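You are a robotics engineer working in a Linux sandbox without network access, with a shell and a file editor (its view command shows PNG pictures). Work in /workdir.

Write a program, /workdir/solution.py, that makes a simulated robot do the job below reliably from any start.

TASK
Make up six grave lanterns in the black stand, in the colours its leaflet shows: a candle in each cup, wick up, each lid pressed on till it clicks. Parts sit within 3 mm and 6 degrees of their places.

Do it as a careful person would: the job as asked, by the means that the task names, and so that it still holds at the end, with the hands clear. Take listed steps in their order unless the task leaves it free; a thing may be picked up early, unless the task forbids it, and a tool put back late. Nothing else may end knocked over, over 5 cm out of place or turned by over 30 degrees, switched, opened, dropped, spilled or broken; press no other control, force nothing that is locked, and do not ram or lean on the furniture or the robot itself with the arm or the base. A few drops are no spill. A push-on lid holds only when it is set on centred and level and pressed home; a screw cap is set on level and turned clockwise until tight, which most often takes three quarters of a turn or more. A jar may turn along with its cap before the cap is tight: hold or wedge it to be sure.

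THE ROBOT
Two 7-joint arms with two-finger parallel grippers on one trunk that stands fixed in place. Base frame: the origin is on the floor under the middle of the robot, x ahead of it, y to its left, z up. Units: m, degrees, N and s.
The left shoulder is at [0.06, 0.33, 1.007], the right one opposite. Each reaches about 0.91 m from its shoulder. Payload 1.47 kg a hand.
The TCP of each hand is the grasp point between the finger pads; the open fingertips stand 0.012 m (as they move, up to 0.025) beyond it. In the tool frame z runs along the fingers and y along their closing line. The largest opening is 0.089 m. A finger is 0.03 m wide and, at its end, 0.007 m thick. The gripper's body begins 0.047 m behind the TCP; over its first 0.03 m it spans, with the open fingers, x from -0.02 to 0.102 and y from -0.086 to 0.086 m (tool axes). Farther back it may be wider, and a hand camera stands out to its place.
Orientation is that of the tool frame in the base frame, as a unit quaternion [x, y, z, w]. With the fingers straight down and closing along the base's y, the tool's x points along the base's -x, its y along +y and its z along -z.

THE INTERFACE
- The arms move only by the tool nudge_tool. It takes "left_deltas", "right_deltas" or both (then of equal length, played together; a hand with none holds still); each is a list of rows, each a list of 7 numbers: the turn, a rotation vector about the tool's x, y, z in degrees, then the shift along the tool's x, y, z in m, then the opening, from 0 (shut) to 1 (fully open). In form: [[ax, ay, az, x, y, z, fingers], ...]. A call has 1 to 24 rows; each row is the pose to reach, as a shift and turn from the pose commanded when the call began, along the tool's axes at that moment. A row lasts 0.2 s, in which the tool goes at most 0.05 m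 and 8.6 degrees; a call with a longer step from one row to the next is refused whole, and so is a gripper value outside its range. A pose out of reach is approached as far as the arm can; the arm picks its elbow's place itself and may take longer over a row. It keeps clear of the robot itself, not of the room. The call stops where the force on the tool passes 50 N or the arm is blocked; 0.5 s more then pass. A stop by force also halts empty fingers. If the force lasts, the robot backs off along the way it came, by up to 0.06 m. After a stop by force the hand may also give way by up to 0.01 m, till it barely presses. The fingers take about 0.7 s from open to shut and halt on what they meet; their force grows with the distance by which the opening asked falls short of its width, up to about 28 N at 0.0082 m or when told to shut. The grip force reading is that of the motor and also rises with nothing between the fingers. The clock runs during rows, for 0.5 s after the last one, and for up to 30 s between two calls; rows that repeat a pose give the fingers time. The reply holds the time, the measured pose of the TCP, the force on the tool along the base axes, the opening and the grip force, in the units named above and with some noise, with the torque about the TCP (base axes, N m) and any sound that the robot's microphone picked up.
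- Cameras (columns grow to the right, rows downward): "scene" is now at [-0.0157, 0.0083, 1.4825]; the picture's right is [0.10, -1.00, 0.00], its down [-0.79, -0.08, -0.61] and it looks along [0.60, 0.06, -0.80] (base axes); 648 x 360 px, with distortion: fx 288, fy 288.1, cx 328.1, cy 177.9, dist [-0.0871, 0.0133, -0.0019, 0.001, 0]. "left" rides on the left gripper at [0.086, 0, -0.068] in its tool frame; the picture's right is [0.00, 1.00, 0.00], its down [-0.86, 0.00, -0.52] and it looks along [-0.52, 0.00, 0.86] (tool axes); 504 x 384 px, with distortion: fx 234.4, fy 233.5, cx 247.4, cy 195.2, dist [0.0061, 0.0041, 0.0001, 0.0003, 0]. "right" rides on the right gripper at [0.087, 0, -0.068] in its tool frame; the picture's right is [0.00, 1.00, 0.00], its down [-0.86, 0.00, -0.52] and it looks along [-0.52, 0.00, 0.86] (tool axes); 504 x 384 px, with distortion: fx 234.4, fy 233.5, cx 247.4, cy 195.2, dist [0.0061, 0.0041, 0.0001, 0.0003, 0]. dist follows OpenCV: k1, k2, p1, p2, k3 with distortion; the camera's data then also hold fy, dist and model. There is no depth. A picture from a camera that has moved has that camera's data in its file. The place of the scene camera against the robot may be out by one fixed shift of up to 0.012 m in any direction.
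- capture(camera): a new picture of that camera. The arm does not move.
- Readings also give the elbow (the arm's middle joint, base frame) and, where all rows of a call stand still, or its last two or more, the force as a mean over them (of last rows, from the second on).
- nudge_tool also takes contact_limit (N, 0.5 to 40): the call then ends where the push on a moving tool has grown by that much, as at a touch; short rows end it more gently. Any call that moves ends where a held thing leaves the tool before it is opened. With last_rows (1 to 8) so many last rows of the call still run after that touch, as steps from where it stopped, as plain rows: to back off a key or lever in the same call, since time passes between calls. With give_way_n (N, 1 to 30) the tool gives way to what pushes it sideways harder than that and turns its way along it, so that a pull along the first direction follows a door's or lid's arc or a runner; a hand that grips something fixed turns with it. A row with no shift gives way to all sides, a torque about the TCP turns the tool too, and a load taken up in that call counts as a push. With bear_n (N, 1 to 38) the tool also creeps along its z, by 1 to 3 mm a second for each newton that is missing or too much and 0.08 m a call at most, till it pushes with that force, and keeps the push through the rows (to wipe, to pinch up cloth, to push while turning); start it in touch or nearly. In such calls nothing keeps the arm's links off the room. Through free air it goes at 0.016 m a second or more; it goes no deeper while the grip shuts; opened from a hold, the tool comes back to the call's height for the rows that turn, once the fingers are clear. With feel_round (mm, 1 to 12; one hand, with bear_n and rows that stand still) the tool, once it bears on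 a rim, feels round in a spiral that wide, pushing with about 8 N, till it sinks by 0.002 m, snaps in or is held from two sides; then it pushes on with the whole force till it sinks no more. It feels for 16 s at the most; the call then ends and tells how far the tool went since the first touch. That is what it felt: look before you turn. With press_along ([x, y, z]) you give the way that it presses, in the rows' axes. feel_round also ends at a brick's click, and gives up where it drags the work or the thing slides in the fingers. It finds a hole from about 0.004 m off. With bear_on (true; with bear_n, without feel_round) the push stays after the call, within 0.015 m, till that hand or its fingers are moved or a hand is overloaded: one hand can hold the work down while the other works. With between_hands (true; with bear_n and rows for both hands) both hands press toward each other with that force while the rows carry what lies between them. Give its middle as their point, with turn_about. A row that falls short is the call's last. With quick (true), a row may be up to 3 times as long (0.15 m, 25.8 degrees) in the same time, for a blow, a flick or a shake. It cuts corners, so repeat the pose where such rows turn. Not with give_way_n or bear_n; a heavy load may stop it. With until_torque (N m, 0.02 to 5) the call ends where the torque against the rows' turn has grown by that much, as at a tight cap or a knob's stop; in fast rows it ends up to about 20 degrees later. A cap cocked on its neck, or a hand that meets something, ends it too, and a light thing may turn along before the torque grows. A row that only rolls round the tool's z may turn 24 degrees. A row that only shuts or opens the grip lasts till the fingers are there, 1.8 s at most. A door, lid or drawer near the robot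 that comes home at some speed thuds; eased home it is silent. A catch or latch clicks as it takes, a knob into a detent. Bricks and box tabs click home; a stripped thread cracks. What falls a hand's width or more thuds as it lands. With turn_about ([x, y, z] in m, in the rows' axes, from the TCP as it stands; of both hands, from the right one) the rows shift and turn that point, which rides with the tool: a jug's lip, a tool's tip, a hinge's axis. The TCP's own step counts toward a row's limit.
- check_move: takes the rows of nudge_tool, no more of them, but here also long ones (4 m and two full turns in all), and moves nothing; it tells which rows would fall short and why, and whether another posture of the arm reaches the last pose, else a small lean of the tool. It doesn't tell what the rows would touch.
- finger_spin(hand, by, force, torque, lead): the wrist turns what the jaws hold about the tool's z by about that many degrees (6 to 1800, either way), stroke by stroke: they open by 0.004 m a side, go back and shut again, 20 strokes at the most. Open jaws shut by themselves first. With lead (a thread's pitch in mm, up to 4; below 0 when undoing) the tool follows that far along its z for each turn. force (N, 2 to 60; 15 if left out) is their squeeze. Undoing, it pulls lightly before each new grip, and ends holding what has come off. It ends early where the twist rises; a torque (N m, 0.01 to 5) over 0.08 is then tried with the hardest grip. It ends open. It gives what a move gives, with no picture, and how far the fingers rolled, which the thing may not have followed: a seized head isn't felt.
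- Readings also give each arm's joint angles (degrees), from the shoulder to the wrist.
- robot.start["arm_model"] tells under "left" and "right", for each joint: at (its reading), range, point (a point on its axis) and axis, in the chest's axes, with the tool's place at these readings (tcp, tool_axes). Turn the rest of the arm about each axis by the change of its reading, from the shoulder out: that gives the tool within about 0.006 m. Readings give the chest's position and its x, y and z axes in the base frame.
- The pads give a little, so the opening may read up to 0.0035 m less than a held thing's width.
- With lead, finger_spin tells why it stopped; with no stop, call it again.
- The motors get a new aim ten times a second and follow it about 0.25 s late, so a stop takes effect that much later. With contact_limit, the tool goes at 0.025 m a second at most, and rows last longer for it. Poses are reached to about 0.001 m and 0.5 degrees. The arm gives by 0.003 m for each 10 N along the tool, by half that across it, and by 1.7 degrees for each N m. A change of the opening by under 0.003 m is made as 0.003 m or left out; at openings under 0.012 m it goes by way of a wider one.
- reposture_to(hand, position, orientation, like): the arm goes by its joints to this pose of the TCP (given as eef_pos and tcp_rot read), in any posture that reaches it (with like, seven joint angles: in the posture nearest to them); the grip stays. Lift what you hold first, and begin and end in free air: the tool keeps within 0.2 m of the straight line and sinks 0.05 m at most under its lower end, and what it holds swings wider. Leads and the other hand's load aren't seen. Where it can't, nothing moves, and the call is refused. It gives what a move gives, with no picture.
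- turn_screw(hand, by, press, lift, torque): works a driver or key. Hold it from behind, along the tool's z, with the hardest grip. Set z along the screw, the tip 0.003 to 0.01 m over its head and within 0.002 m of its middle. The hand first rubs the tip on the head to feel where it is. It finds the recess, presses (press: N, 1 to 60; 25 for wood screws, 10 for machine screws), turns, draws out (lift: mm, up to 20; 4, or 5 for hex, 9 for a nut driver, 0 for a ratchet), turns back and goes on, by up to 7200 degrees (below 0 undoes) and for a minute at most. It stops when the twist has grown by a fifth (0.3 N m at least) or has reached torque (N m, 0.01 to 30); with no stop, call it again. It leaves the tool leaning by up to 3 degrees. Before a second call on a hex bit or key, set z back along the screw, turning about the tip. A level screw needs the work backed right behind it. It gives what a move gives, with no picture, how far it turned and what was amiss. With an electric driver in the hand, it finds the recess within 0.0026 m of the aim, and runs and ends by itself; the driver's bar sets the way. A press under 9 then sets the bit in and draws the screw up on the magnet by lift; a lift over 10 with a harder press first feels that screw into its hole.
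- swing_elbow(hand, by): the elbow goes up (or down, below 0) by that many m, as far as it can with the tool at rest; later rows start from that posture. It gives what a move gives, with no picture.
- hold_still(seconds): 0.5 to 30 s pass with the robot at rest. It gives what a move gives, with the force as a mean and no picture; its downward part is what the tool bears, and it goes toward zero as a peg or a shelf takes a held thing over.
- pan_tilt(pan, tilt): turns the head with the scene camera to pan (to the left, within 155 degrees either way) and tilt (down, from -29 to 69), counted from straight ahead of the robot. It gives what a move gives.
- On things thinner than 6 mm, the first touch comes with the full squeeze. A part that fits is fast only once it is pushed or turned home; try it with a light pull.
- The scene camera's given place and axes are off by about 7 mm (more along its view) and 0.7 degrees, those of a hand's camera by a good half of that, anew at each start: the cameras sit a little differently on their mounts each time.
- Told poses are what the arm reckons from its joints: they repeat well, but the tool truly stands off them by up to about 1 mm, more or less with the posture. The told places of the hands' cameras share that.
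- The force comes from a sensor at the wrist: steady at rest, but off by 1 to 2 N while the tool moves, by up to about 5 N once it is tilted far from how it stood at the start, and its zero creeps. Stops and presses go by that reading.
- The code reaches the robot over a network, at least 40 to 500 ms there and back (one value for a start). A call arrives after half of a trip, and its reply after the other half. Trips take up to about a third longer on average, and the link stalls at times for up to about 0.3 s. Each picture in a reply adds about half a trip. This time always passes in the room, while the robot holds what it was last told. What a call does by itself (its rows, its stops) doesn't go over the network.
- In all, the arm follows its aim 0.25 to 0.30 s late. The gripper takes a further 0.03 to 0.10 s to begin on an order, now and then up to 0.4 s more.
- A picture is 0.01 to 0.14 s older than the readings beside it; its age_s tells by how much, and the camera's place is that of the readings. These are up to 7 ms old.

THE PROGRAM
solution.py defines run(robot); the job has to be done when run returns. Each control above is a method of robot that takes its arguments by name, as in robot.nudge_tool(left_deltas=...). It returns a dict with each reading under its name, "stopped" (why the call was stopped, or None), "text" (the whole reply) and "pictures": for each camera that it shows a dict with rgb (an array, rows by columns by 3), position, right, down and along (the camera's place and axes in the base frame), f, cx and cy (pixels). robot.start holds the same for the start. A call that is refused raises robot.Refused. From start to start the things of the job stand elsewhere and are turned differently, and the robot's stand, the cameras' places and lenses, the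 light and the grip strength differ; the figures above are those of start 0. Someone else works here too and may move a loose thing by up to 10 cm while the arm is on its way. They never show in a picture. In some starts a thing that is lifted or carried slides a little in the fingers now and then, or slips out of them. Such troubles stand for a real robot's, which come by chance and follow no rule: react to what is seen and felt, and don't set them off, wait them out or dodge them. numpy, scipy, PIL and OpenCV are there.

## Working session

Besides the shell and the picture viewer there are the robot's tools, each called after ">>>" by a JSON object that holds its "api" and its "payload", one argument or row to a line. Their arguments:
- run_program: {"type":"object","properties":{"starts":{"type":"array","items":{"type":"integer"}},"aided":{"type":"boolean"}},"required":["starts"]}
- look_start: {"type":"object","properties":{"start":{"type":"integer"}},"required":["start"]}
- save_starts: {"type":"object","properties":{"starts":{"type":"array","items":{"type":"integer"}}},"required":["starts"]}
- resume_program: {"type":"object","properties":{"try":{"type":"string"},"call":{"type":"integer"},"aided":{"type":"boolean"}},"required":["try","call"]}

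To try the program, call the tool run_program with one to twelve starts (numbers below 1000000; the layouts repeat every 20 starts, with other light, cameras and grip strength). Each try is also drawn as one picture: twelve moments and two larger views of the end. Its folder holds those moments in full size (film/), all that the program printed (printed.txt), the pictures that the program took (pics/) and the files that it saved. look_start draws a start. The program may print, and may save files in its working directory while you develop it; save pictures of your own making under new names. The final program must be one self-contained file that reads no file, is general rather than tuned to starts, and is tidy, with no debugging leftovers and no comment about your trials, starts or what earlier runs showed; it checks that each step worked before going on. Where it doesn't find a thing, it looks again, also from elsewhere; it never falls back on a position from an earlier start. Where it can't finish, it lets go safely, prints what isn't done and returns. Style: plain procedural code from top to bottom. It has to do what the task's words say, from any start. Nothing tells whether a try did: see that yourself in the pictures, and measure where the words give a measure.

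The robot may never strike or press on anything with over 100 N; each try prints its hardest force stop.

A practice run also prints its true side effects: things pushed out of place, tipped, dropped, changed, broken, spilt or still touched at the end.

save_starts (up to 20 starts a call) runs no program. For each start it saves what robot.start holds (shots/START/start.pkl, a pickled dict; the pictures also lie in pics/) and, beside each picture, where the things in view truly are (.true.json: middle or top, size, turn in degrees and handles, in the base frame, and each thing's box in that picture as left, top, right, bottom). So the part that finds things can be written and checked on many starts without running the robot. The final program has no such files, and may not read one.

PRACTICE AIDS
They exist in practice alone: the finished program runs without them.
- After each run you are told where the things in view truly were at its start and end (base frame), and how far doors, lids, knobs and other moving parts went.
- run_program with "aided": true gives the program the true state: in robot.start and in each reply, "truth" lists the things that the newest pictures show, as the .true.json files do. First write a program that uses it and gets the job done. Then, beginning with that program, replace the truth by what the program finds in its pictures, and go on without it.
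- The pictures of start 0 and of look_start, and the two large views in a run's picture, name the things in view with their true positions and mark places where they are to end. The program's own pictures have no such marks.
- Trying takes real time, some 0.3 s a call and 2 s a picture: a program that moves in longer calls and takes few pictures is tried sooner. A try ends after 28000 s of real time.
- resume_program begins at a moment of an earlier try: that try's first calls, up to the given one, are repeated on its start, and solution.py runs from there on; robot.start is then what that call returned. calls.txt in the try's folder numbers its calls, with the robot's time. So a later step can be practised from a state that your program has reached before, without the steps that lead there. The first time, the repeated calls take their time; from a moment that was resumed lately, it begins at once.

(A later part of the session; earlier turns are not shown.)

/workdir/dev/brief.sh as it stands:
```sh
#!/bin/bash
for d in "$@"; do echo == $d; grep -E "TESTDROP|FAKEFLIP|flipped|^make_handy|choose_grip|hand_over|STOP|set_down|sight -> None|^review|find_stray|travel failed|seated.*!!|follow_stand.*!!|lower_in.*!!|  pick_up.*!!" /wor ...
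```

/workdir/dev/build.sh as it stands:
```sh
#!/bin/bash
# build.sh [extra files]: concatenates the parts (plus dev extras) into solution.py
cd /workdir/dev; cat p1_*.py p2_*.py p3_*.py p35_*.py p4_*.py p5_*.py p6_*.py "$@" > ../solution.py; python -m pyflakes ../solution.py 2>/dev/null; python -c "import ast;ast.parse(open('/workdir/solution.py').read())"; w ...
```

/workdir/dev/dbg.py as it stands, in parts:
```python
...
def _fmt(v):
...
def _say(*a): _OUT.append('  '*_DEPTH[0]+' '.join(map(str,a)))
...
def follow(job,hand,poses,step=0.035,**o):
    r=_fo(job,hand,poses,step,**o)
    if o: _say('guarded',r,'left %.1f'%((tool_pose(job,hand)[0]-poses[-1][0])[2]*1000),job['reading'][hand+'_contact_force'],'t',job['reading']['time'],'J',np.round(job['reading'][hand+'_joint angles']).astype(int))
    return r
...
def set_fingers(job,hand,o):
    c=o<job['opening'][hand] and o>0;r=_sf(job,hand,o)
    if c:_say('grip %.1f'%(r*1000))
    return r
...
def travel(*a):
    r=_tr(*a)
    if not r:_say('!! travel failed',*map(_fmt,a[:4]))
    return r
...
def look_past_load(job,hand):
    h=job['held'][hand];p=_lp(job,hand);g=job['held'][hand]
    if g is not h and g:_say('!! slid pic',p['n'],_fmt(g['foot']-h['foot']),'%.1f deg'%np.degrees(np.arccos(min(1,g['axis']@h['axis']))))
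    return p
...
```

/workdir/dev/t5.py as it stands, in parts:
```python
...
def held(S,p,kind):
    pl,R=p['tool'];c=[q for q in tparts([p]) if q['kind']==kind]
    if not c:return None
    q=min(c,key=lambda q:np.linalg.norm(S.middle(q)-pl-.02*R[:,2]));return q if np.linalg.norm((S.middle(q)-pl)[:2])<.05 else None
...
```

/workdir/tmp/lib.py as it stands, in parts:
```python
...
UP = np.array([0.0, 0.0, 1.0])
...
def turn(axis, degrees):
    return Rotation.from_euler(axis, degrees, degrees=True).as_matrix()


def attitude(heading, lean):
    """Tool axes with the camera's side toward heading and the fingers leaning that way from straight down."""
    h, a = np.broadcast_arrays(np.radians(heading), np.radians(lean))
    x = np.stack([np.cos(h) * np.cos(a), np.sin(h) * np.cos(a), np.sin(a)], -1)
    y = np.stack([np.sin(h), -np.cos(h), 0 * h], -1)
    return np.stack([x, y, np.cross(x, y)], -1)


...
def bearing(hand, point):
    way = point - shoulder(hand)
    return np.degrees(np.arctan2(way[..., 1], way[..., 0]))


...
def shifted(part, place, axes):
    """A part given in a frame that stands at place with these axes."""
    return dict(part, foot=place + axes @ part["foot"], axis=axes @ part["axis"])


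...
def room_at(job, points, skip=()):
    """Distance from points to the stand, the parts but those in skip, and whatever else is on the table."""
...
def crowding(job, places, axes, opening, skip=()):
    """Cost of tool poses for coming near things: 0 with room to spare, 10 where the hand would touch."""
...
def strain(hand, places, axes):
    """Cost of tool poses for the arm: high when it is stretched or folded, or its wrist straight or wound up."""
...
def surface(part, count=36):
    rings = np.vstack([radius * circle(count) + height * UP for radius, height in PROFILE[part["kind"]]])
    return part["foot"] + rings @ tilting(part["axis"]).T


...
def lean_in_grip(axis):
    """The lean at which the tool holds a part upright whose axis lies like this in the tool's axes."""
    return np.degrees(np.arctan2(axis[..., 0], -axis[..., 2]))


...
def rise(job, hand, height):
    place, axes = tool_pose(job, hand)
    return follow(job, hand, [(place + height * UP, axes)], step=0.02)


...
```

```bash
cd /workdir/dev; cat > x6.py <<'E'
# lays each candle down once near the stand, leaning so that it falls over; stops before the lids
STEPS=STEPS[:3]
_pi=put_in;_n=[0];_rng=[None];_skip=[False]
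def put_in(job,hand,seat):
    if job['held'][hand]['kind']=='candle' and _n[0]<5:
        _skip[0]=not _skip[0]
        if _skip[0]:
            _n[0]+=1
            rng=_rng[0]=_rng[0] or np.random.default_rng(int(job['stand'][0]*1e5))
            look_past_load(job,hand);held=job['held'][hand];lean=lean_in_grip(held['axis'])
            for _ in range(3000):
                R=turn('z',job['stand'][3]);s=job['stand'][:3]+R@np.r_[rng.uniform(-.2,.2),rng.uniform(-.16,.16),0]
                ax=attitude(bearing(hand,s)+rng.uniform(-120,120),lean+(30 if lean<20 else -30))
                pl=s+.012*UP-ax@held['foot']
                r=room_at(job,surface(shifted(held,pl,ax),8)).min()
                if .004<r<.03 and crowding(job,pl,ax,.06)<1 and strain(hand,pl,ax)<1 and strain(hand,pl+.08*UP,ax)<1 and travel(job,hand,pl+.09*UP,ax,[(pl,ax)]):
                    follow(job,hand,[(pl,ax)],step=.015)
                    _say('!! TESTDROP',_fmt((s-job['stand'][:3])@R));o=job['opening'][hand];set_fingers(job,hand,o+.025);rise(job,hand,.08);set_fingers(job,hand,o)
                    break
    return _pi(job,hand,seat)
E
./build.sh dbg.py x6.py
```

```text
1701 ../solution.py
```

>>> {"api": "run_program", "payload": {
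  "starts": [53,61,42,47]
}}

```text
start 53: the program ran to its end; ended at 892 s after 615 calls; force stops 0; side effects: none; picture: runs/028_start53/film.png
truly, at the start (base frame, m): lantern stand middle [0.629, 0.1, 0.766], turned -85.0 degrees; red lantern cup middle [0.464, 0.361, 0.772], turned -96.0 degrees; wax candle middle [0.675, 0.412, 0.773], turned -17.0 degrees; blue lantern cup middle [0.481, 0.144, 0.772], turned 50.0 degrees; wax candle middle [0.768, 0.407, 0.773], turned -73.0 degrees; red lantern cup middle [0.473, 0.254, 0.772], turned 47.0 degrees; wax candle middle [0.722, -0.129, 0.773], turned 175.0 degrees; yellow lantern cup middle [0.579, 0.445, 0.772], turned -167.0 degrees; wax candle middle [0.552, -0.133, 0.773], turned 55.0 degrees; red lantern cup middle [0.676, 0.291, 0.772], turned -116.0 degrees; wax candle middle [0.583, 0.346, 0.773], turned 58.0 degrees; yellow lantern cup middle [0.479, 0.47, 0.772], turned 113.0 degrees; wax candle middle [0.561, -0.206, 0.773], turned 127.0 degrees; lantern lid middle [0.479, 0.001, 0.751], turned 152.0 degrees; lantern lid middle [0.632, -0.207, 0.751], turned 95.0 degrees; lantern lid middle [0.468, -0.207, 0.751], turned -28.0 degrees
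truly, at the end (base frame, m): lantern stand middle [0.629, 0.1, 0.766], turned -85.0 degrees; red lantern cup middle [0.662, 0.184, 0.818], turned -163.0 degrees; wax candle middle [0.59, 0.098, 0.799], turned -8.0 degrees; blue lantern cup middle [0.669, 0.104, 0.818], turned 32.0 degrees; wax candle middle [0.596, 0.017, 0.799], turned -37.0 degrees; red lantern cup middle [0.676, 0.023, 0.818], turned 52.0 degrees; wax candle middle [0.668, 0.105, 0.823], turned -126.0 degrees; yellow lantern cup middle [0.583, 0.177, 0.794], turned 153.0 degrees; wax candle middle [0.663, 0.183, 0.823], turned -81.0 degrees; red lantern cup middle [0.59, 0.098, 0.794], turned -178.0 degrees; wax candle middle [0.585, 0.177, 0.799], turned 40.0 degrees; yellow lantern cup middle [0.596, 0.018, 0.794], turned 105.0 degrees; wax candle middle [0.677, 0.024, 0.823], turned 92.0 degrees; lantern lid middle [0.479, 0.001, 0.751], turned 152.0 degrees; lantern lid middle [0.632, -0.207, 0.751], turned 95.0 degrees; lantern lid middle [0.468, -0.207, 0.751], turned -28.0 degrees
Not done: lantern 1 of the upper tier lacks its lid; lantern 2 of the upper tier lacks its lid; lantern 3 of the upper tier lacks its lid; lantern 1 of the lower tier lacks its lid; lantern 2 of the lower tier lacks its lid; lantern 3 of the lower tier lacks its lid.
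pick_up  right blue@(481.6,143.8,737.9) s0.89 [(480.7,143.3,787.4) h28/l15] -> False | !!
sight -> None | (0.0,0.0,0.0) m0.00/1.00 pic18 !!
lower_in  left (595.8,17.9,759.8) h-20/l5 -> False | !!
!! TESTDROP (-141.7,-88.7,0.0)
put_in  left 3 -> False | !!
!! TESTDROP (139.7,-157.9,0.0)
put_in  left 4 -> False | !!
!! TESTDROP (-89.7,-115.9,0.0)
put_in  left 0 -> False | !!
!! TESTDROP (-139.6,-116.9,0.0)
put_in  left 2 -> False | !!
!! TESTDROP (-149.7,-31.0,0.0)
put_in  left 2 -> False | !!
cpu 53 pics 104

start 61: the program ran to its end; ended at 1008 s after 676 calls; force stops 0; side effects: none; picture: runs/028_start61/film.png
truly, at the start (base frame, m): lantern stand middle [0.628, 0.06, 0.773], turned -91.0 degrees; red lantern cup middle [0.5, 0.464, 0.779], turned -5.0 degrees; wax candle middle [0.781, 0.395, 0.78], turned -91.0 degrees; blue lantern cup middle [0.544, 0.249, 0.779], turned 11.0 degrees; wax candle middle [0.795, 0.335, 0.78], turned 103.0 degrees; red lantern cup middle [0.484, 0.16, 0.779], turned 74.0 degrees; wax candle middle [0.7, -0.133, 0.78], turned -120.0 degrees; yellow lantern cup middle [0.706, 0.333, 0.779], turned 1.0 degrees; wax candle middle [0.768, -0.217, 0.78], turned 133.0 degrees; red lantern cup middle [0.64, 0.256, 0.779], turned -108.0 degrees; wax candle middle [0.472, 0.082, 0.78], turned 72.0 degrees; yellow lantern cup middle [0.542, 0.352, 0.779], turned -115.0 degrees; wax candle middle [0.482, 0.004, 0.78], turned 111.0 degrees; lantern lid middle [0.439, -0.075, 0.758], turned 43.0 degrees; lantern lid middle [0.461, -0.184, 0.758], turned -98.0 degrees; lantern lid middle [0.53, -0.116, 0.758], turned -98.0 degrees
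truly, at the end (base frame, m): lantern stand middle [0.628, 0.06, 0.773], turned -91.0 degrees; red lantern cup middle [0.588, 0.06, 0.801], turned 70.0 degrees; wax candle middle [0.589, 0.141, 0.806], turned 172.0 degrees; blue lantern cup middle [0.668, 0.059, 0.825], turned -52.0 degrees; wax candle middle [0.586, -0.021, 0.806], turned 167.0 degrees; red lantern cup middle [0.665, -0.021, 0.825], turned 72.0 degrees; wax candle middle [0.667, 0.138, 0.83], turned -90.0 degrees; yellow lantern cup middle [0.589, 0.141, 0.801], turned -18.0 degrees; wax candle middle [0.668, 0.06, 0.83], turned 175.0 degrees; red lantern cup middle [0.669, 0.139, 0.825], turned -158.0 degrees; wax candle middle [0.589, 0.059, 0.806], turned 70.0 degrees; yellow lantern cup middle [0.586, -0.02, 0.801], turned -136.0 degrees; wax candle middle [0.666, -0.02, 0.83], turned 139.0 degrees; lantern lid middle [0.439, -0.075, 0.758], turned 43.0 degrees; lantern lid middle [0.461, -0.184, 0.758], turned -98.0 degrees; lantern lid middle [0.53, -0.116, 0.758], turned -98.0 degrees
Not done: lantern 1 of the upper tier lacks its lid; lantern 2 of the upper tier lacks its lid; lantern 3 of the upper tier lacks its lid; lantern 1 of the lower tier lacks its lid; lantern 2 of the lower tier lacks its lid; lantern 3 of the lower tier lacks its lid.
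37/l5
pick_up  left red@(534.1,265.1,744.4) s0.99 [(533.8,265.1,792.0) h-8/l5] -> False | !!
!! STOP t 404.1 stopped in row 5 (left hand): the held thing left the tool; the commanded pose is now the meas
!! TESTDROP (-152.7,62.1,0.0)
put_in  left 3 -> False | !!
!! TESTDROP (50.5,-110.8,0.0)
put_in  left 3 -> False | !!
!! TESTDROP (6.5,-114.6,0.0)
put_in  left 2 -> False | !!
!! TESTDROP (-147.6,-110.4,0.0)
put_in  left 2 -> False | !!
!! TESTDROP (104.2,-126.4,0.0)
put_in  left 2 -> False | !!
cpu 57 pics 112

start 42: the program ran to its end; ended at 912 s after 556 calls; force stops 0; side effects: none; picture: runs/028_start42/film.png
truly, at the start (base frame, m): lantern stand middle [0.633, 0.089, 0.773], turned -94.0 degrees; red lantern cup middle [0.483, 0.357, 0.779], turned -118.0 degrees; wax candle middle [0.608, 0.358, 0.78], turned -96.0 degrees; blue lantern cup middle [0.564, 0.271, 0.779], turned -86.0 degrees; wax candle middle [0.893, 0.375, 0.78], turned 159.0 degrees; red lantern cup middle [0.483, 0.209, 0.779], turned -102.0 degrees; wax candle middle [0.71, -0.091, 0.78], turned 164.0 degrees; yellow lantern cup middle [0.802, 0.318, 0.779], turned 179.0 degrees; wax candle middle [0.641, -0.141, 0.78], turned -136.0 degrees; red lantern cup middle [0.639, 0.44, 0.779], turned -22.0 degrees; wax candle middle [0.49, 0.278, 0.78], turned -81.0 degrees; yellow lantern cup middle [0.658, 0.278, 0.779], turned -56.0 degrees; wax candle middle [0.452, 0.039, 0.78], turned -87.0 degrees; lantern lid middle [0.466, 0.132, 0.758], turned -178.0 degrees; lantern lid middle [0.458, -0.069, 0.758], turned -67.0 degrees; lantern lid middle [0.542, -0.109, 0.758], turned -111.0 degrees
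truly, at the end (base frame, m): lantern stand middle [0.633, 0.089, 0.773], turned -94.0 degrees; red lantern cup middle [0.679, 0.167, 0.825], turned 156.0 degrees; wax candle middle [0.594, 0.092, 0.806], turned -69.0 degrees; blue lantern cup middle [0.674, 0.087, 0.825], turned -151.0 degrees; wax candle middle [0.68, 0.166, 0.83], turned 89.0 degrees; red lantern cup middle [0.668, 0.007, 0.825], turned -84.0 degrees; wax candle middle [0.674, 0.087, 0.83], turned 75.0 degrees; yellow lantern cup middle [0.588, 0.011, 0.801], turned -92.0 degrees; wax candle middle [0.667, 0.008, 0.83], turned -129.0 degrees; red lantern cup middle [0.593, 0.092, 0.801], turned -46.0 degrees; wax candle middle [0.599, 0.171, 0.806], turned -94.0 degrees; yellow lantern cup middle [0.599, 0.172, 0.801], turned -58.0 degrees; wax candle middle [0.588, 0.01, 0.806], turned -82.0 degrees; lantern lid middle [0.466, 0.132, 0.758], turned -178.0 degrees; lantern lid middle [0.458, -0.069, 0.758], turned -67.0 degrees; lantern lid middle [0.542, -0.109, 0.758], turned -111.0 degrees
Not done: lantern 1 of the upper tier lacks its lid; lantern 2 of the upper tier lacks its lid; lantern 3 of the upper tier lacks its lid; lantern 1 of the lower tier lacks its lid; lantern 2 of the lower tier lacks its lid; lantern 3 of the lower tier lacks its lid.
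!! TESTDROP (57.0,-118.9,0.0)
put_in  left 3 -> False | !!
!! TESTDROP (194.8,-14.0,0.0)
put_in  left 4 -> False | !!
!! TESTDROP (105.5,-118.4,0.0)
put_in  left 5 -> False | !!
!! TESTDROP (-104.0,-116.4,0.0)
put_in  right 2 -> False | !!
!! TESTDROP (18.6,-128.7,0.0)
put_in  right 0 -> False | !!
cpu 56 pics 99

start 47: the program ran to its end; ended at 928 s after 602 calls; force stops 0; side effects: none; picture: runs/028_start47/film.png
truly, at the start (base frame, m): lantern stand middle [0.629, 0.034, 0.761], turned -107.0 degrees; red lantern cup middle [0.527, 0.319, 0.767], turned -91.0 degrees; wax candle middle [0.827, 0.297, 0.768], turned 41.0 degrees; blue lantern cup middle [0.563, 0.235, 0.767], turned -97.0 degrees; wax candle middle [0.749, 0.389, 0.768], turned -50.0 degrees; red lantern cup middle [0.594, 0.393, 0.767], turned -146.0 degrees; wax candle middle [0.745, -0.254, 0.768], turned 154.0 degrees; yellow lantern cup middle [0.482, 0.223, 0.767], turned -66.0 degrees; wax candle middle [0.527, -0.175, 0.768], turned 91.0 degrees; red lantern cup middle [0.726, 0.234, 0.767], turned 81.0 degrees; wax candle middle [0.431, 0.111, 0.768], turned 24.0 degrees; yellow lantern cup middle [0.651, 0.273, 0.767], turned -115.0 degrees; wax candle middle [0.474, 0.036, 0.768], turned 5.0 degrees; lantern lid middle [0.46, -0.137, 0.746], turned -108.0 degrees; lantern lid middle [0.397, -0.219, 0.746], turned -89.0 degrees; lantern lid middle [0.449, -0.047, 0.746], turned 127.0 degrees
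truly, at the end (base frame, m): lantern stand middle [0.629, 0.034, 0.761], turned -107.0 degrees; red lantern cup middle [0.644, -0.054, 0.813], turned -174.0 degrees; wax candle middle [0.69, 0.1, 0.818], turned 92.0 degrees; blue lantern cup middle [0.667, 0.022, 0.813], turned -85.0 degrees; wax candle middle [0.645, -0.053, 0.818], turned -154.0 degrees; red lantern cup middle [0.691, 0.098, 0.813], turned -154.0 degrees; wax candle middle [0.568, -0.032, 0.794], turned 94.0 degrees; yellow lantern cup middle [0.567, -0.031, 0.789], turned -118.0 degrees; wax candle middle [0.667, 0.023, 0.818], turned 28.0 degrees; red lantern cup middle [0.591, 0.045, 0.789], turned 2.0 degrees; wax candle middle [0.616, 0.121, 0.794], turned 37.0 degrees; yellow lantern cup middle [0.615, 0.121, 0.789], turned -130.0 degrees; wax candle middle [0.592, 0.045, 0.794], turned 69.0 degrees; lantern lid middle [0.46, -0.137, 0.746], turned -108.0 degrees; lantern lid middle [0.397, -0.219, 0.746], turned -89.0 degrees; lantern lid middle [0.449, -0.047, 0.746], turned 127.0 degrees
Not done: lantern 1 of the upper tier lacks its lid; lantern 2 of the upper tier lacks its lid; lantern 3 of the upper tier lacks its lid; lantern 1 of the lower tier lacks its lid; lantern 2 of the lower tier lacks its lid; lantern 3 of the lower tier lacks its lid.
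!! TESTDROP (172.7,-74.5,0.0)
put_in  left 3 -> False | !!
!! TESTDROP (-153.6,-3.5,0.0)
put_in  left 2 -> False | !!
!! TESTDROP (13.7,-118.6,0.0)
put_in  right 4 -> False | !!
!! TESTDROP (-53.0,-127.0,0.0)
put_in  right 1 -> False | !!
!! TESTDROP (-33.3,-104.7,0.0)
put_in  right 1 -> False | !!
cpu 55 pics 99
```

```bash
cd /workdir/dev; W=900 ./brief.sh 028_start53 028_start61 028_start42 028_start47; ls ../runs/028_start53 ../runs/028_start53/film
```

```text
== 028_start53
review   -> None | missing [] ;sight -> None | (0.0,0.0,0.0) m0.00/1.00 pic18 !!;lower_in  left (595,17,759) h-20/l5 -> False | !!;
!! TESTDROP (-141,-88,0.0);
!! TESTDROP (139,-157,0.0);
!! TESTDROP (-89,-115,0.0);
!! TESTDROP (-139,-116,0.0);
!! TESTDROP (-149,-31,0.0);

== 028_start61
review   -> None | missing [] ;!! STOP t 335.9 stopped in row 9 (left hand): the held thing left the tool;!! travel failed  left (555,84,872) h-37/l5;MH red@(599,421,768)^[ 0.88 -0.48  0.04] s0.99;g [0.501 left [(636,401,781) h-29/l-20]];set_down  left;!! STOP t 404.1 stopped in row 5 (left hand): the held thing left the tool;
!! TESTDROP (-152,62,0.0);
!! TESTDROP (50,-110,0.0);
!! TESTDROP (6.5,-114,0.0);
!! TESTDROP (-147,-110,0.0);
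!! TESTDROP (104,-126,0.0);

== 028_start42
review   -> None | missing [] ;
!! TESTDROP (57,-118,0.0);
!! TESTDROP (194,-14,0.0);
!! TESTDROP (105,-118,0.0);
!! TESTDROP (-104,-116,0.0);
!! TESTDROP (18,-128,0.0);

== 028_start47
review   -> None | missing [] ;
!! TESTDROP (172,-74,0.0);
!! TESTDROP (-153,-3.5,0.0);
!! TESTDROP (13,-118,0.0);
!! TESTDROP (-53,-127,0.0);
!! TESTDROP (-33,-104,0.0);

../runs/028_start53:
calls.txt
film
film.png
log.pkl
map.pkl
pics
printed.txt
solution.py
trace.txt

../runs/028_start53/film:
00_0s.png
01_38s.png
02_66s.png
03_109s.png
04_150s.png
05_215s.png
06_272s.png
07_376s.png
08_471s.png
09_655s.png
10_772s.png
11_892s.png
```

View /workdir/runs/028_start61/film.png

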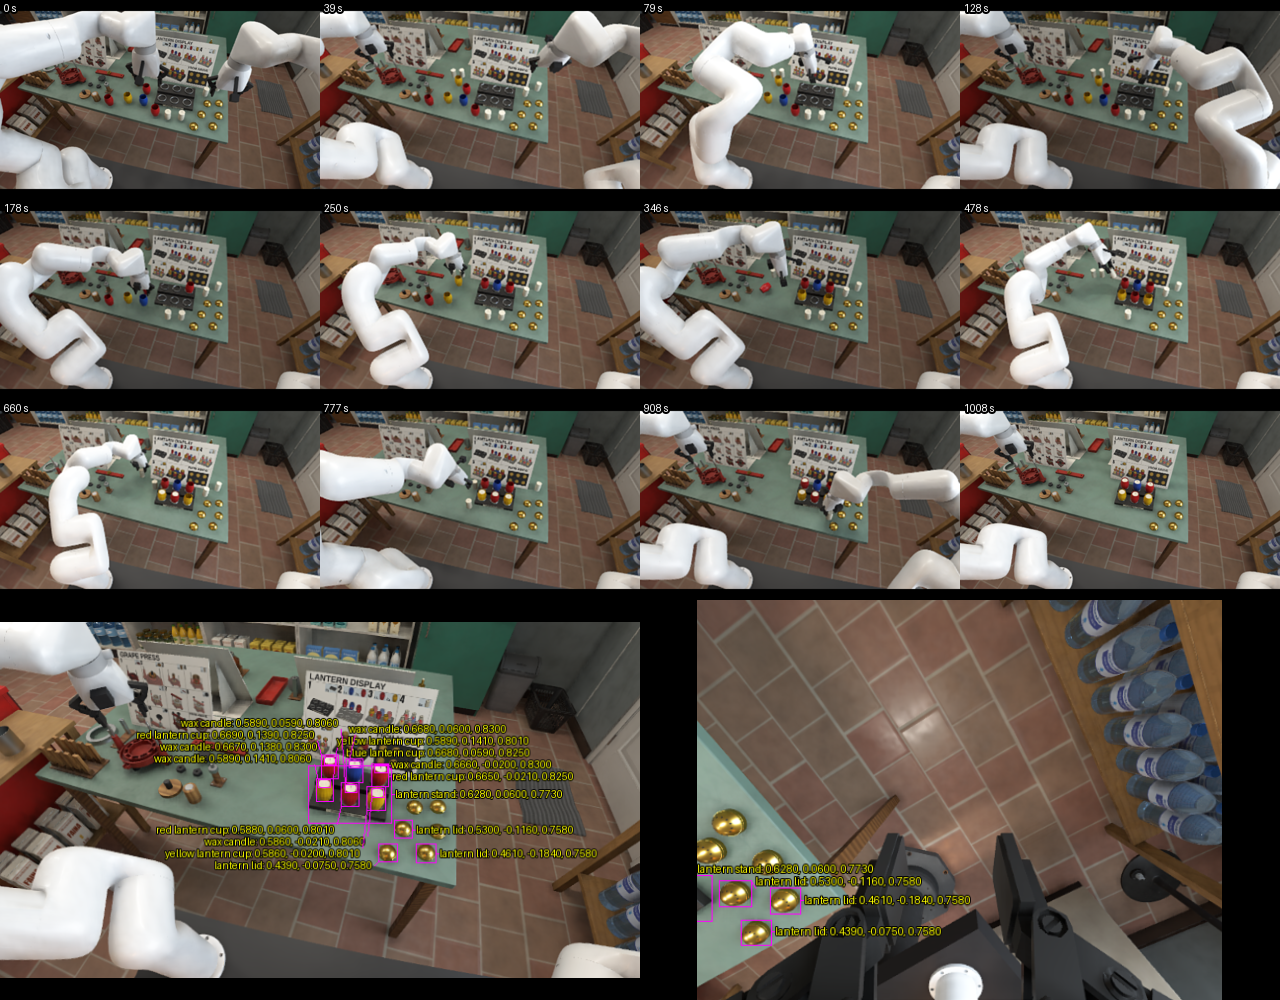

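```bash
cd /workdir/dev; grep -n -A14 TESTDROP ../runs/028_start42/trace.txt | head -48 | cut -c1-170
```

```text
78:!! TESTDROP (57.0,-118.9,0.0)
79-grip 26.5
80-put_in  left 3 -> False | !!
81-recover  left -> None
82-  look_around  left (478.7,25.1,898.6) -> None
83-    review  pics[45, 46, 47] -> None | missing [] min 0.90 []
84-choose_move  1 [0 1 2 3 4 5] -> left seat3 cost0.0 white@(490.0,278.0,743.8) s0.96
85-pick_up  left white@(490.0,278.0,743.8) s0.96 [(490.0,278.0,815.1) h-7/l0] -> True | 
86-  sight -> white@(489.8,278.6,743.8) s0.96 | (-0.2,0.6,0.0) m0.99/1.00 pic48
87-  guarded True left -0.3 [-0.4, 0.4, 0.7] t 422.7 J [-71  41  81 132 -53  55  38]
88-  sight -> white@(489.7,278.2,743.6) s0.96 | (-0.1,-0.4,-0.2) m0.75/0.99 pic49
89-  grip 35.7
90-put_in  left 3 -> True | 
91-  locate_seat  pics[50] 3 -> (598.5,171.8,766.3) | (0.2,-0.2,0.0) q1.00
92-  lower_in  left (598.5,171.8,766.3) h-17/l0 -> True | 
--
101:!! TESTDROP (194.8,-14.0,0.0)
102-grip 27.1
103-put_in  left 4 -> False | !!
104-recover  left -> None
105-  look_around  left (572.5,-113.0,899.1) -> None
106-    review  pics[55, 56, 57] -> None | missing [] min 0.90 []
107-choose_move  1 [0 1 2 4 5] -> left seat4 cost0.0 white@(604.3,-102.8,744.0) s1.00
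108-pick_up  left white@(604.3,-102.8,744.0) s1.00 [(603.9,-102.5,816.5) h-38/l5] -> True | 
109-  sight -> white@(604.5,-103.0,744.0) s1.00 | (0.2,-0.2,0.0) m0.97/0.93 pic58
110-  top_mark pic58 white@(604.5,-103.0,744.0) s1.00 -> 4.533
111-  guarded True left -0.3 [-0.4, 0.6, 0.4] t 521.8 J [  8  67  60  64 -57  71  23]
112-  sight -> white@(604.6,-102.9,743.7) s1.00 | (0.2,0.1,-0.3) m0.91/0.83 pic59
113-  grip 36.1
114-put_in  left 4 -> True | 
115-  locate_seat  pics[60] 4 -> (592.9,92.5,766.3) | (-0.1,0.4,0.0) q1.00
--
126:!! TESTDROP (105.5,-118.4,0.0)
127-grip 26.9
128-put_in  left 5 -> False | !!
129-recover  left -> None
130-  look_around  left (503.6,28.6,898.9) -> None
131-    review  pics[65, 66, 67] -> None | missing [] min 0.90 []
132-choose_move  1 [0 1 2 5] -> right seat5 cost0.0 white@(506.1,-4.3,743.9) s0.98
133-pick_up  right white@(506.1,-4.3,743.9) s0.98 [(506.1,-4.3,815.2) h36/l0] -> True | 
134-  sight -> white@(506.7,-4.4,743.8) s0.98 | (0.6,-0.1,-0.0) m0.98/1.00 pic68
135-  top_mark pic68 white@(506.7,-4.4,743.8) s0.98 -> 6.996
136-  guarded True left -0.1 [-0.9, -0.4, -0.1] t 625.3 J [-15  46  61 105 -47  59  30]
137-  sight -> white@(506.9,-4.7,743.7) s0.98 | (0.2,-0.3,-0.2) m0.96/1.00 pic69
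138-  grip 36.1
139-put_in  right 5 -> True | 
140-  locate_seat  pics[70] 5 -> (588.4,12.1,766.3) | (0.6,-0.1,0.0) q1.00
--
```

```bash
cd /workdir/dev; sed -i 's/lean+(30 if lean<20 else -30)/lean+(48 if lean<17 else -48)/; s/s+.012\*UP/s+.018*UP/' x6.py; ./build.sh dbg.py x6.py
```

```text
1701 ../solution.py
```

>>> {"api": "run_program", "payload": {
  "starts": [53,61,42,47]
}}

```text
start 53: the program ran to its end; ended at 1321 s after 876 calls; force stops 0; side effects: none; picture: runs/029_start53/film.png
truly, at the start (base frame, m): lantern stand middle [0.629, 0.1, 0.766], turned -85.0 degrees; red lantern cup middle [0.464, 0.361, 0.772], turned -96.0 degrees; wax candle middle [0.675, 0.412, 0.773], turned -17.0 degrees; blue lantern cup middle [0.481, 0.144, 0.772], turned 50.0 degrees; wax candle middle [0.768, 0.407, 0.773], turned -73.0 degrees; red lantern cup middle [0.473, 0.254, 0.772], turned 47.0 degrees; wax candle middle [0.722, -0.129, 0.773], turned 175.0 degrees; yellow lantern cup middle [0.579, 0.445, 0.772], turned -167.0 degrees; wax candle middle [0.552, -0.133, 0.773], turned 55.0 degrees; red lantern cup middle [0.676, 0.291, 0.772], turned -116.0 degrees; wax candle middle [0.583, 0.346, 0.773], turned 58.0 degrees; yellow lantern cup middle [0.479, 0.47, 0.772], turned 113.0 degrees; wax candle middle [0.561, -0.206, 0.773], turned 127.0 degrees; lantern lid middle [0.479, 0.001, 0.751], turned 152.0 degrees; lantern lid middle [0.632, -0.207, 0.751], turned 95.0 degrees; lantern lid middle [0.468, -0.207, 0.751], turned -28.0 degrees
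truly, at the end (base frame, m): lantern stand middle [0.629, 0.1, 0.766], turned -85.0 degrees; red lantern cup middle [0.663, 0.183, 0.818], turned -165.0 degrees; wax candle middle [0.582, 0.177, 0.799], turned -49.0 degrees; blue lantern cup middle [0.67, 0.103, 0.818], turned 77.0 degrees; wax candle middle [0.595, 0.018, 0.799], turned -46.0 degrees; red lantern cup middle [0.675, 0.023, 0.818], turned 52.0 degrees; wax candle middle [0.67, 0.102, 0.823], turned -108.0 degrees; yellow lantern cup middle [0.583, 0.177, 0.794], turned 154.0 degrees; wax candle middle [0.663, 0.181, 0.823], turned 37.0 degrees; red lantern cup middle [0.59, 0.097, 0.794], turned -176.0 degrees; wax candle middle [0.589, 0.097, 0.799], turned -72.0 degrees; yellow lantern cup middle [0.596, 0.018, 0.794], turned 106.0 degrees; wax candle middle [0.674, 0.023, 0.823], turned -15.0 degrees; lantern lid middle [0.456, -0.033, 0.751], turned 146.0 degrees; lantern lid middle [0.632, -0.207, 0.751], turned 95.0 degrees; lantern lid middle [0.468, -0.207, 0.751], turned -28.0 degrees
Not done: lantern 1 of the upper tier lacks its lid; lantern 2 of the upper tier lacks its lid; lantern 3 of the upper tier lacks its lid; lantern 1 of the lower tier lacks its lid; lantern 2 of the lower tier lacks its lid; lantern 3 of the lower tier lacks its lid.
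white@(544.3,304.1,737.8) s1.00 [(543.9,304.2,810.3) h-3/l5] -> False | !!
!! STOP t 1011.9 stopped in row 5 (left hand): the held thing left the tool; the commanded pose is now the mea
pick_up  left white@(613.9,251.7,756.8)^[-0.8   0.59 -0.03] s0.99 [(569.4,284.6,768.0) h-36/l45] -> False | !!
pick_up  right white@(722.3,-128.8,737.2) s0.98 [(720.2,-128.7,812.1) h-3/l20] -> False | !!
!! STOP t 1167.7 stopped in row 5 (right hand): the held thing left the tool; the commanded pose is now the me
cpu 69 pics 142

start 61: the program ran to its end; ended at 1174 s after 771 calls; force stops 0; side effects: none; picture: runs/029_start61/film.png
truly, at the start (base frame, m): lantern stand middle [0.628, 0.06, 0.773], turned -91.0 degrees; red lantern cup middle [0.5, 0.464, 0.779], turned -5.0 degrees; wax candle middle [0.781, 0.395, 0.78], turned -91.0 degrees; blue lantern cup middle [0.544, 0.249, 0.779], turned 11.0 degrees; wax candle middle [0.795, 0.335, 0.78], turned 103.0 degrees; red lantern cup middle [0.484, 0.16, 0.779], turned 74.0 degrees; wax candle middle [0.7, -0.133, 0.78], turned -120.0 degrees; yellow lantern cup middle [0.706, 0.333, 0.779], turned 1.0 degrees; wax candle middle [0.768, -0.217, 0.78], turned 133.0 degrees; red lantern cup middle [0.64, 0.256, 0.779], turned -108.0 degrees; wax candle middle [0.472, 0.082, 0.78], turned 72.0 degrees; yellow lantern cup middle [0.542, 0.352, 0.779], turned -115.0 degrees; wax candle middle [0.482, 0.004, 0.78], turned 111.0 degrees; lantern lid middle [0.439, -0.075, 0.758], turned 43.0 degrees; lantern lid middle [0.461, -0.184, 0.758], turned -98.0 degrees; lantern lid middle [0.53, -0.116, 0.758], turned -98.0 degrees
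truly, at the end (base frame, m): lantern stand middle [0.628, 0.06, 0.773], turned -91.0 degrees; red lantern cup middle [0.588, 0.061, 0.801], turned -28.0 degrees; wax candle middle [0.588, 0.06, 0.806], turned 58.0 degrees; blue lantern cup middle [0.668, 0.059, 0.825], turned -53.0 degrees; wax candle middle [0.668, 0.14, 0.83], turned 65.0 degrees; red lantern cup middle [0.666, -0.022, 0.825], turned 72.0 degrees; wax candle middle [0.667, 0.058, 0.83], turned -166.0 degrees; yellow lantern cup middle [0.59, 0.141, 0.801], turned -19.0 degrees; wax candle middle [0.666, -0.022, 0.83], turned 170.0 degrees; red lantern cup middle [0.669, 0.14, 0.825], turned -158.0 degrees; wax candle middle [0.587, -0.019, 0.806], turned 45.0 degrees; yellow lantern cup middle [0.587, -0.019, 0.801], turned -141.0 degrees; wax candle middle [0.59, 0.142, 0.806], turned 137.0 degrees; lantern lid middle [0.439, -0.075, 0.758], turned 43.0 degrees; lantern lid middle [0.461, -0.184, 0.758], turned -98.0 degrees; lantern lid middle [0.53, -0.116, 0.758], turned -98.0 degrees
Not done: lantern 1 of the upper tier lacks its lid; lantern 2 of the upper tier lacks its lid; lantern 3 of the upper tier lacks its lid; lantern 1 of the lower tier lacks its lid; lantern 2 of the lower tier lacks its lid; lantern 3 of the lower tier lacks its lid.
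> False | !!
!! STOP t 548.9 stopped in row 5 (left hand): the held thing left the tool; the commanded pose is now the meas
!! TESTDROP (140.7,3.5,0.0)
put_in  left 4 -> False | !!
pick_up  right white@(568.5,-137.7,761.9)^[ 0.74  0.68 -0.  ] s1.00 [(593.0,-117.0,789.2) h-47/l-20] -> False 
!! TESTDROP (-136.2,-101.8,0.0)
put_in  left 2 -> False | !!
pick_up  left white@(544.6,256.4,744.3) s1.00 [(544.1,256.5,816.8) h-9/l5] -> False | !!
!! TESTDROP (-141.1,83.1,0.0)
put_in  left 2 -> False | !!
cpu 59 pics 124

start 42: the program ran to its end; ended at 1208 s after 731 calls; force stops 0; side effects: none; picture: runs/029_start42/film.png
truly, at the start (base frame, m): lantern stand middle [0.633, 0.089, 0.773], turned -94.0 degrees; red lantern cup middle [0.483, 0.357, 0.779], turned -118.0 degrees; wax candle middle [0.608, 0.358, 0.78], turned -96.0 degrees; blue lantern cup middle [0.564, 0.271, 0.779], turned -86.0 degrees; wax candle middle [0.893, 0.375, 0.78], turned 159.0 degrees; red lantern cup middle [0.483, 0.209, 0.779], turned -102.0 degrees; wax candle middle [0.71, -0.091, 0.78], turned 164.0 degrees; yellow lantern cup middle [0.802, 0.318, 0.779], turned 179.0 degrees; wax candle middle [0.641, -0.141, 0.78], turned -136.0 degrees; red lantern cup middle [0.639, 0.44, 0.779], turned -22.0 degrees; wax candle middle [0.49, 0.278, 0.78], turned -81.0 degrees; yellow lantern cup middle [0.658, 0.278, 0.779], turned -56.0 degrees; wax candle middle [0.452, 0.039, 0.78], turned -87.0 degrees; lantern lid middle [0.466, 0.132, 0.758], turned -178.0 degrees; lantern lid middle [0.458, -0.069, 0.758], turned -67.0 degrees; lantern lid middle [0.542, -0.109, 0.758], turned -111.0 degrees
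truly, at the end (base frame, m): lantern stand middle [0.633, 0.089, 0.773], turned -94.0 degrees; red lantern cup middle [0.678, 0.166, 0.825], turned 163.0 degrees; wax candle middle [0.59, 0.012, 0.806], turned -132.0 degrees; blue lantern cup middle [0.673, 0.086, 0.825], turned -148.0 degrees; wax candle middle [0.678, 0.166, 0.83], turned 94.0 degrees; red lantern cup middle [0.668, 0.007, 0.825], turned -84.0 degrees; wax candle middle [0.673, 0.087, 0.83], turned -102.0 degrees; yellow lantern cup middle [0.589, 0.012, 0.801], turned -93.0 degrees; wax candle middle [0.667, 0.007, 0.83], turned -60.0 degrees; red lantern cup middle [0.593, 0.091, 0.801], turned -46.0 degrees; wax candle middle [0.593, 0.09, 0.806], turned -6.0 degrees; yellow lantern cup middle [0.599, 0.172, 0.801], turned -58.0 degrees; wax candle middle [0.599, 0.173, 0.806], turned 38.0 degrees; lantern lid middle [0.433, 0.098, 0.758], turned -176.0 degrees; lantern lid middle [0.458, -0.069, 0.758], turned -67.0 degrees; lantern lid middle [0.542, -0.109, 0.758], turned -111.0 degrees
Not done: lantern 1 of the upper tier lacks its lid; lantern 2 of the upper tier lacks its lid; lantern 3 of the upper tier lacks its lid; lantern 1 of the lower tier lacks its lid; lantern 2 of the lower tier lacks its lid; lantern 3 of the lower tier lacks its lid.
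20.2,0.0)
put_in  left 3 -> False | !!
!! TESTDROP (-92.4,-121.3,0.0)
put_in  left 4 -> False | !!
pick_up  left white@(475.8,122.6,762.7)^[ 0.62  0.79 -0.02] s0.99 [(497.1,149.6,774.8) h52/l-15] -> False | !!
!! TESTDROP (-59.9,-100.0,0.0)
put_in  left 5 -> False | !!
!! TESTDROP (27.8,-144.7,0.0)
put_in  right 2 -> False | !!
pick_up  right white@(491.1,-10.3,762.6)^[-0.07  1.   -0.01] s1.00 [(487.2,41.1,775.3) h94/l-25] -> False | !!
!! TESTDROP (-1.7,-144.1,0.0)
put_in  right 0 -> False | !!
cpu 58 pics 119

start 47: the program ran to its end; ended at 1532 s after 946 calls; force stops 0; side effects: none; picture: runs/029_start47/film.png
truly, at the start (base frame, m): lantern stand middle [0.629, 0.034, 0.761], turned -107.0 degrees; red lantern cup middle [0.527, 0.319, 0.767], turned -91.0 degrees; wax candle middle [0.827, 0.297, 0.768], turned 41.0 degrees; blue lantern cup middle [0.563, 0.235, 0.767], turned -97.0 degrees; wax candle middle [0.749, 0.389, 0.768], turned -50.0 degrees; red lantern cup middle [0.594, 0.393, 0.767], turned -146.0 degrees; wax candle middle [0.745, -0.254, 0.768], turned 154.0 degrees; yellow lantern cup middle [0.482, 0.223, 0.767], turned -66.0 degrees; wax candle middle [0.527, -0.175, 0.768], turned 91.0 degrees; red lantern cup middle [0.726, 0.234, 0.767], turned 81.0 degrees; wax candle middle [0.431, 0.111, 0.768], turned 24.0 degrees; yellow lantern cup middle [0.651, 0.273, 0.767], turned -115.0 degrees; wax candle middle [0.474, 0.036, 0.768], turned 5.0 degrees; lantern lid middle [0.46, -0.137, 0.746], turned -108.0 degrees; lantern lid middle [0.397, -0.219, 0.746], turned -89.0 degrees; lantern lid middle [0.449, -0.047, 0.746], turned 127.0 degrees
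truly, at the end (base frame, m): lantern stand middle [0.629, 0.034, 0.761], turned -107.0 degrees; red lantern cup middle [0.644, -0.055, 0.813], turned -174.0 degrees; wax candle middle [0.645, -0.056, 0.818], turned 19.0 degrees; blue lantern cup middle [0.667, 0.022, 0.813], turned -85.0 degrees; wax candle middle [0.692, 0.098, 0.818], turned -12.0 degrees; red lantern cup middle [0.691, 0.098, 0.813], turned -152.0 degrees; wax candle middle [0.568, -0.03, 0.794], turned -6.0 degrees; yellow lantern cup middle [0.567, -0.031, 0.789], turned -118.0 degrees; wax candle middle [0.591, 0.045, 0.794], turned 112.0 degrees; red lantern cup middle [0.591, 0.045, 0.789], turned 1.0 degrees; wax candle middle [0.667, 0.023, 0.818], turned 82.0 degrees; yellow lantern cup middle [0.615, 0.122, 0.789], turned -130.0 degrees; wax candle middle [0.615, 0.123, 0.794], turned -83.0 degrees; lantern lid middle [0.436, -0.163, 0.746], turned -105.0 degrees; lantern lid middle [0.397, -0.219, 0.746], turned -89.0 degrees; lantern lid middle [0.441, -0.033, 0.746], turned 126.0 degrees
Not done: lantern 1 of the upper tier lacks its lid; lantern 2 of the upper tier lacks its lid; lantern 3 of the upper tier lacks its lid; lantern 1 of the lower tier lacks its lid; lantern 2 of the lower tier lacks its lid; lantern 3 of the lower tier lacks its lid.
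] -> False | !
!! TESTDROP (-33.3,-104.7,0.0)
put_in  left 3 -> False | !!
pick_up  left white@(521.0,207.0,731.9) s1.00 [(521.0,207.0,803.2) h-15/l0] -> False | !!
!! TESTDROP (175.0,-43.2,0.0)
put_in  left 2 -> False | !!
pick_up  right white@(457.4,-135.0,750.6)^[ 0.95  0.32 -0.01] s0.96 [(486.8,-125.1,763.5) h19/l0] -> False | !
pick_up  left white@(517.2,-114.7,749.2)^[-0.95 -0.32  0.03] s0.96 [(483.5,-126.1,762.5) h-161/l-20] -> False 
!! travel failed  left (483.5,-126.1,846.9) h-161/l-20
cpu 106 pics 159
```

```bash
cd /workdir/dev; W=1100 ./brief.sh 029_start53 029_start61 029_start42 029_start47
```

```text
== 029_start53
review   -> None | missing [] ;
!! TESTDROP (43,-110,0.0);MH white@(474,-5.6,760)^[ 0.68  0.73 -0.11] s0.93;g [4.468 right [(504,26,768) h47/l10]];PUfail;MH white@(514,36,753)^[-0.66 -0.74  0.11] s0.93;g [3.902 left [(491,11,770) h-132/l-15]];PUfail;sight -> None | (0.0,0.0,0.0) m0.08/0.55 pic50 !!;MH white@(518,41,753)^[-0.66 -0.74  0.12] s0.93;g [4.314 left [(493,13,768) h-132/l-30]];set_down  left;
!! TESTDROP (122,-87,0.0);MH white@(487,-84,755)^[ 0.78  0.63 -0.02] s0.99;g [4.605 left [(512,-64,778) h-51/l0]];PUfail;MH white@(536,-43,754)^[-0.77 -0.64  0.02] s0.99;g [1.386 left [(496,-76,768) h-140/l-25]];set_down  left;
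!! TESTDROP (-153,-44,0.0);MH white@(562,265,755)^[-0.63  0.78 -0.01] s1.00;g [1.365 left [(528,308,768) h-51/l45]];set_down  left;
!! TESTDROP (18,-121,0.0);MH white@(445,24,755)^[ 0.68  0.73 -0.01] s1.00;g [3.538 right [(468,49,768) h47/l-15]];PUfail;MH white@(488,70,754)^[-0.68 -0.73  0.04] s1.00;g [2.467 left [(461,40,768) h47/l45]];set_down  left;
!! TESTDROP (-154,74,0.0);MH white@(679,275,755)^[-0.66  0.75  0.01] s1.00;g [1.065 left [(643,317,767) h-49/l50]];set_down  left;!! STOP t 1011.9 stopped in row 5 (left hand): the held thing left the tool;MH white@(613,251,756)^[-0.8   0.59 -0.03] s0.99;g [3.623 left [(569,284,768) h-36/l45]];PUfail;MH white@(561,290,755)^[ 0.8  -0.6   0.03] s0.99;g [4.745 left [(572,282,768) h-37/l10]];set_down  left;MH white@(582,326,755)^[-0.68 -0.73  0.01] s0.99;g [2.298 left [(554,297,768) h47/l45]];set_down  left;!! STOP t 1167.7 stopped in row 5 (right hand): the held thing left the tool;MH white@(718,-105,753)^[-0.05  1.    0.05] s1.00;g [5.000 right [(717,-96,768) h93/l35]];set_down  right;MH white@(565,-115,755)^[-0.91  0.41  0.  ] s1.00;g [1.446 right [(514,-92,768) h-24/l45]];set_down  right;

== 029_start61
review   -> None | missing [] ;
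!! TESTDROP (-193,126,0.0);MH white@(748,263,761)^[-0.55  0.83  0.02] s1.00;g [1.217 left [(717,309,773) h-57/l50]];set_down  left;
!! TESTDROP (-111,-120,0.0);MH white@(501,189,762)^[-0.45  0.89 -0.01] s1.00;g [1.156 left [(476,239,773) h-63/l50]];PUfail;!! STOP t 548.9 stopped in row 5 (left hand): the held thing left the tool;MH white@(485,207,761)^[-0.51  0.86  0.  ] s1.00;g [1.299 left [(457,255,774) h-59/l45]];set_down  left;
!! TESTDROP (140,3.5,0.0);MH white@(568,-137,761)^[ 0.74  0.68 -0.  ] s1.00;g [5.108 right [(593,-117,789) h-47/l-20]];PUfail;MH white@(615,-93,761)^[-0.73 -0.68  0.01] s1.00;g [5.153 right [(593,-116,789) h-47/l-20]];set_down  right;MH white@(507,89,762)^[-0.61 -0.8   0.01] s1.00;g [1.198 left [(477,49,775) h-127/l-20]];set_down  left;
!! TESTDROP (-136,-101,0.0);MH white@(525,215,762)^[-0.19  0.98 -0.01] s1.00;g [1.129 left [(514,270,773) h-79/l50]];set_down  left;
!! TESTDROP (-141,83,0.0);MH white@(718,215,761)^[-0.03  1.    0.01] s1.00;g [1.254 left [(717,267,775) h92/l-25]];set_down  left;

== 029_start42
review   -> None | missing [] ;
!! TESTDROP (-137,-20,0.0);MH white@(622,244,761)^[-0.02  1.    0.  ] s0.95;g [2.851 left [(621,294,774) h91/l-15]];set_down  left;
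!! TESTDROP (-92,-121,0.0);MH white@(475,122,762)^[ 0.62  0.79 -0.02] s0.99;g [3.377 left [(497,149,774) h52/l-15]];PUfail;MH white@(515,172,760)^[-0.62 -0.79  0.04] s0.99;g [1.216 left [(483,132,774) h-128/l-20]];set_down  left;
!! TESTDROP (-59,-100,0.0);MH white@(525,168,761)^[-0.58  0.82  0.03] s1.00;g [2.034 left [(494,213,775) h-55/l40]];set_down  left;
!! TESTDROP (27,-144,0.0);MH white@(491,-10,762)^[-0.07  1.   -0.01] s1.00;g [0.465 right [(487,41,775) h94/l-25]];PUfail;MH white@(486,52,762)^[ 0.08 -1.    0.01] s1.00;g [1.429 right [(490,-3.0,774) h95/l45]];set_down  right;
!! TESTDROP (-1.7,-144,0.0);MH white@(482,116,762)^[-0.71  0.7   0.  ] s1.00;g [4.501 right [(459,138,785) h46/l0]];set_down  right;MH white@(512,205,762)^[-0.76 -0.65  0.  ] s1.00;g [1.456 left [(470,169,774) h41/l45]];set_down  left;

== 029_start47
review   -> None | missing [] ;
!! TESTDROP (172,-74,0.0);MH white@(445,-92,750)^[ 0.99  0.15 -0.01] s1.00;g [4.773 left [(477,-88,776) h-81/l-10]];PUfail;MH white@(508,-82,749)^[-0.99 -0.16  0.01] s1.00;g [4.809 left [(477,-88,775) h-81/l-10]];set_down  left;MH white@(543,185,749)^[-1.   -0.04  0.02] s1.00;g [3.622 right [(493,183,763) h-178/l-20]];PUfail;!! travel failed  right (493,183,846) h-178/l-20;MH white@(543,185,749)^[-1.   -0.04  0.02] s1.00;g [3.790 right [(504,183,762) h2/l40]];set_down  right;
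!! TESTDROP (145,20,0.0);MH white@(529,-206,750)^[-0.18  0.98 -0.03] s0.99;g [2.964 right [(523,-171,762) h100/l-20]];PUfail;MH white@(518,-145,748)^[ 0.17 -0.98  0.03] s0.99;g [1.120 right [(527,-195,762) h-80/l-20]];set_down  right;
!! TESTDROP (137,-108,0.0);find_stray   gold -> gold@(797,110,761)^[ 0.62 -0.76  0.17] s0.56;review   -> None | missing ['gold'] ;review   -> None | missing [] ;MH white@(492,-68,752)^[-0.69  0.73  0.04] s0.81;g [6.345 right [(479,-55,765) h-37/l10]];PUfail;MH white@(492,-69,752)^[-0.67  0.74  0.04] s0.81;g [6.446 left [(480,-55,766) h-38/l10]];PUfail;MH white@(491,-68,752)^[-0.66  0.75  0.04] s0.81;g [7.315 right [(478,-54,765) h141/l-15]];PUfail;MH white@(488,-69,751)^[-0.46  0.89  0.05] s0.81;g [6.906 left [(474,-40,781) h-153/l20]];PUfail;!! travel failed  left (474,-40,846) h-153/l20;MH white@(488,-69,751)^[-0.46  0.89  0.05] s0.81;g [9.052 right [(473,-40,778) h27/l-5]];PUfail;MH white@(494,-67,751)^[-0.83  0.55  0.06] s0.81;g [5.087 right [(475,-53,763) h-34/l35]];PUfail;MH white@(491,-69,751)^[-0.65  0.75  0.07] s0.81;g [7.360 right [(479,-55,765) h141/l-10]];PUfail;sight -> None | (0.0,0.0,0.0) m0.19/0.51 pic114 !!;MH white@(488,-68,751)^[-0.57  0.81  0.08] s0.81;g [9.695 right [(471,-42,779) h35/l-10]];PUfail;MH white@(494,-66,751)^[-0.84  0.53  0.09] s0.81;g [5.050 right [
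!! TESTDROP (-33,-104,0.0);MH white@(530,113,750)^[-0.2   0.98 -0.01] s1.00;g [1.066 left [(519,168,761) h-79/l50]];set_down  left;
!! TESTDROP (175,-43,0.0);MH white@(457,-135,750)^[ 0.95  0.32 -0.01] s0.96;g [4.197 right [(486,-125,763) h19/l0]];PUfail;MH white@(517,-114,749)^[-0.95 -0.32  0.03] s0.96;g [2.626 left [(483,-126,762) h-161/l-20]];PUfail;!! travel failed  left (483,-126,846) h-161/l-20;MH white@(517,-114,749)^[-0.95 -0.32  0.03] s0.96;g [2.879 left [(479,-127,762) h19/l40]];set_down  left;
```

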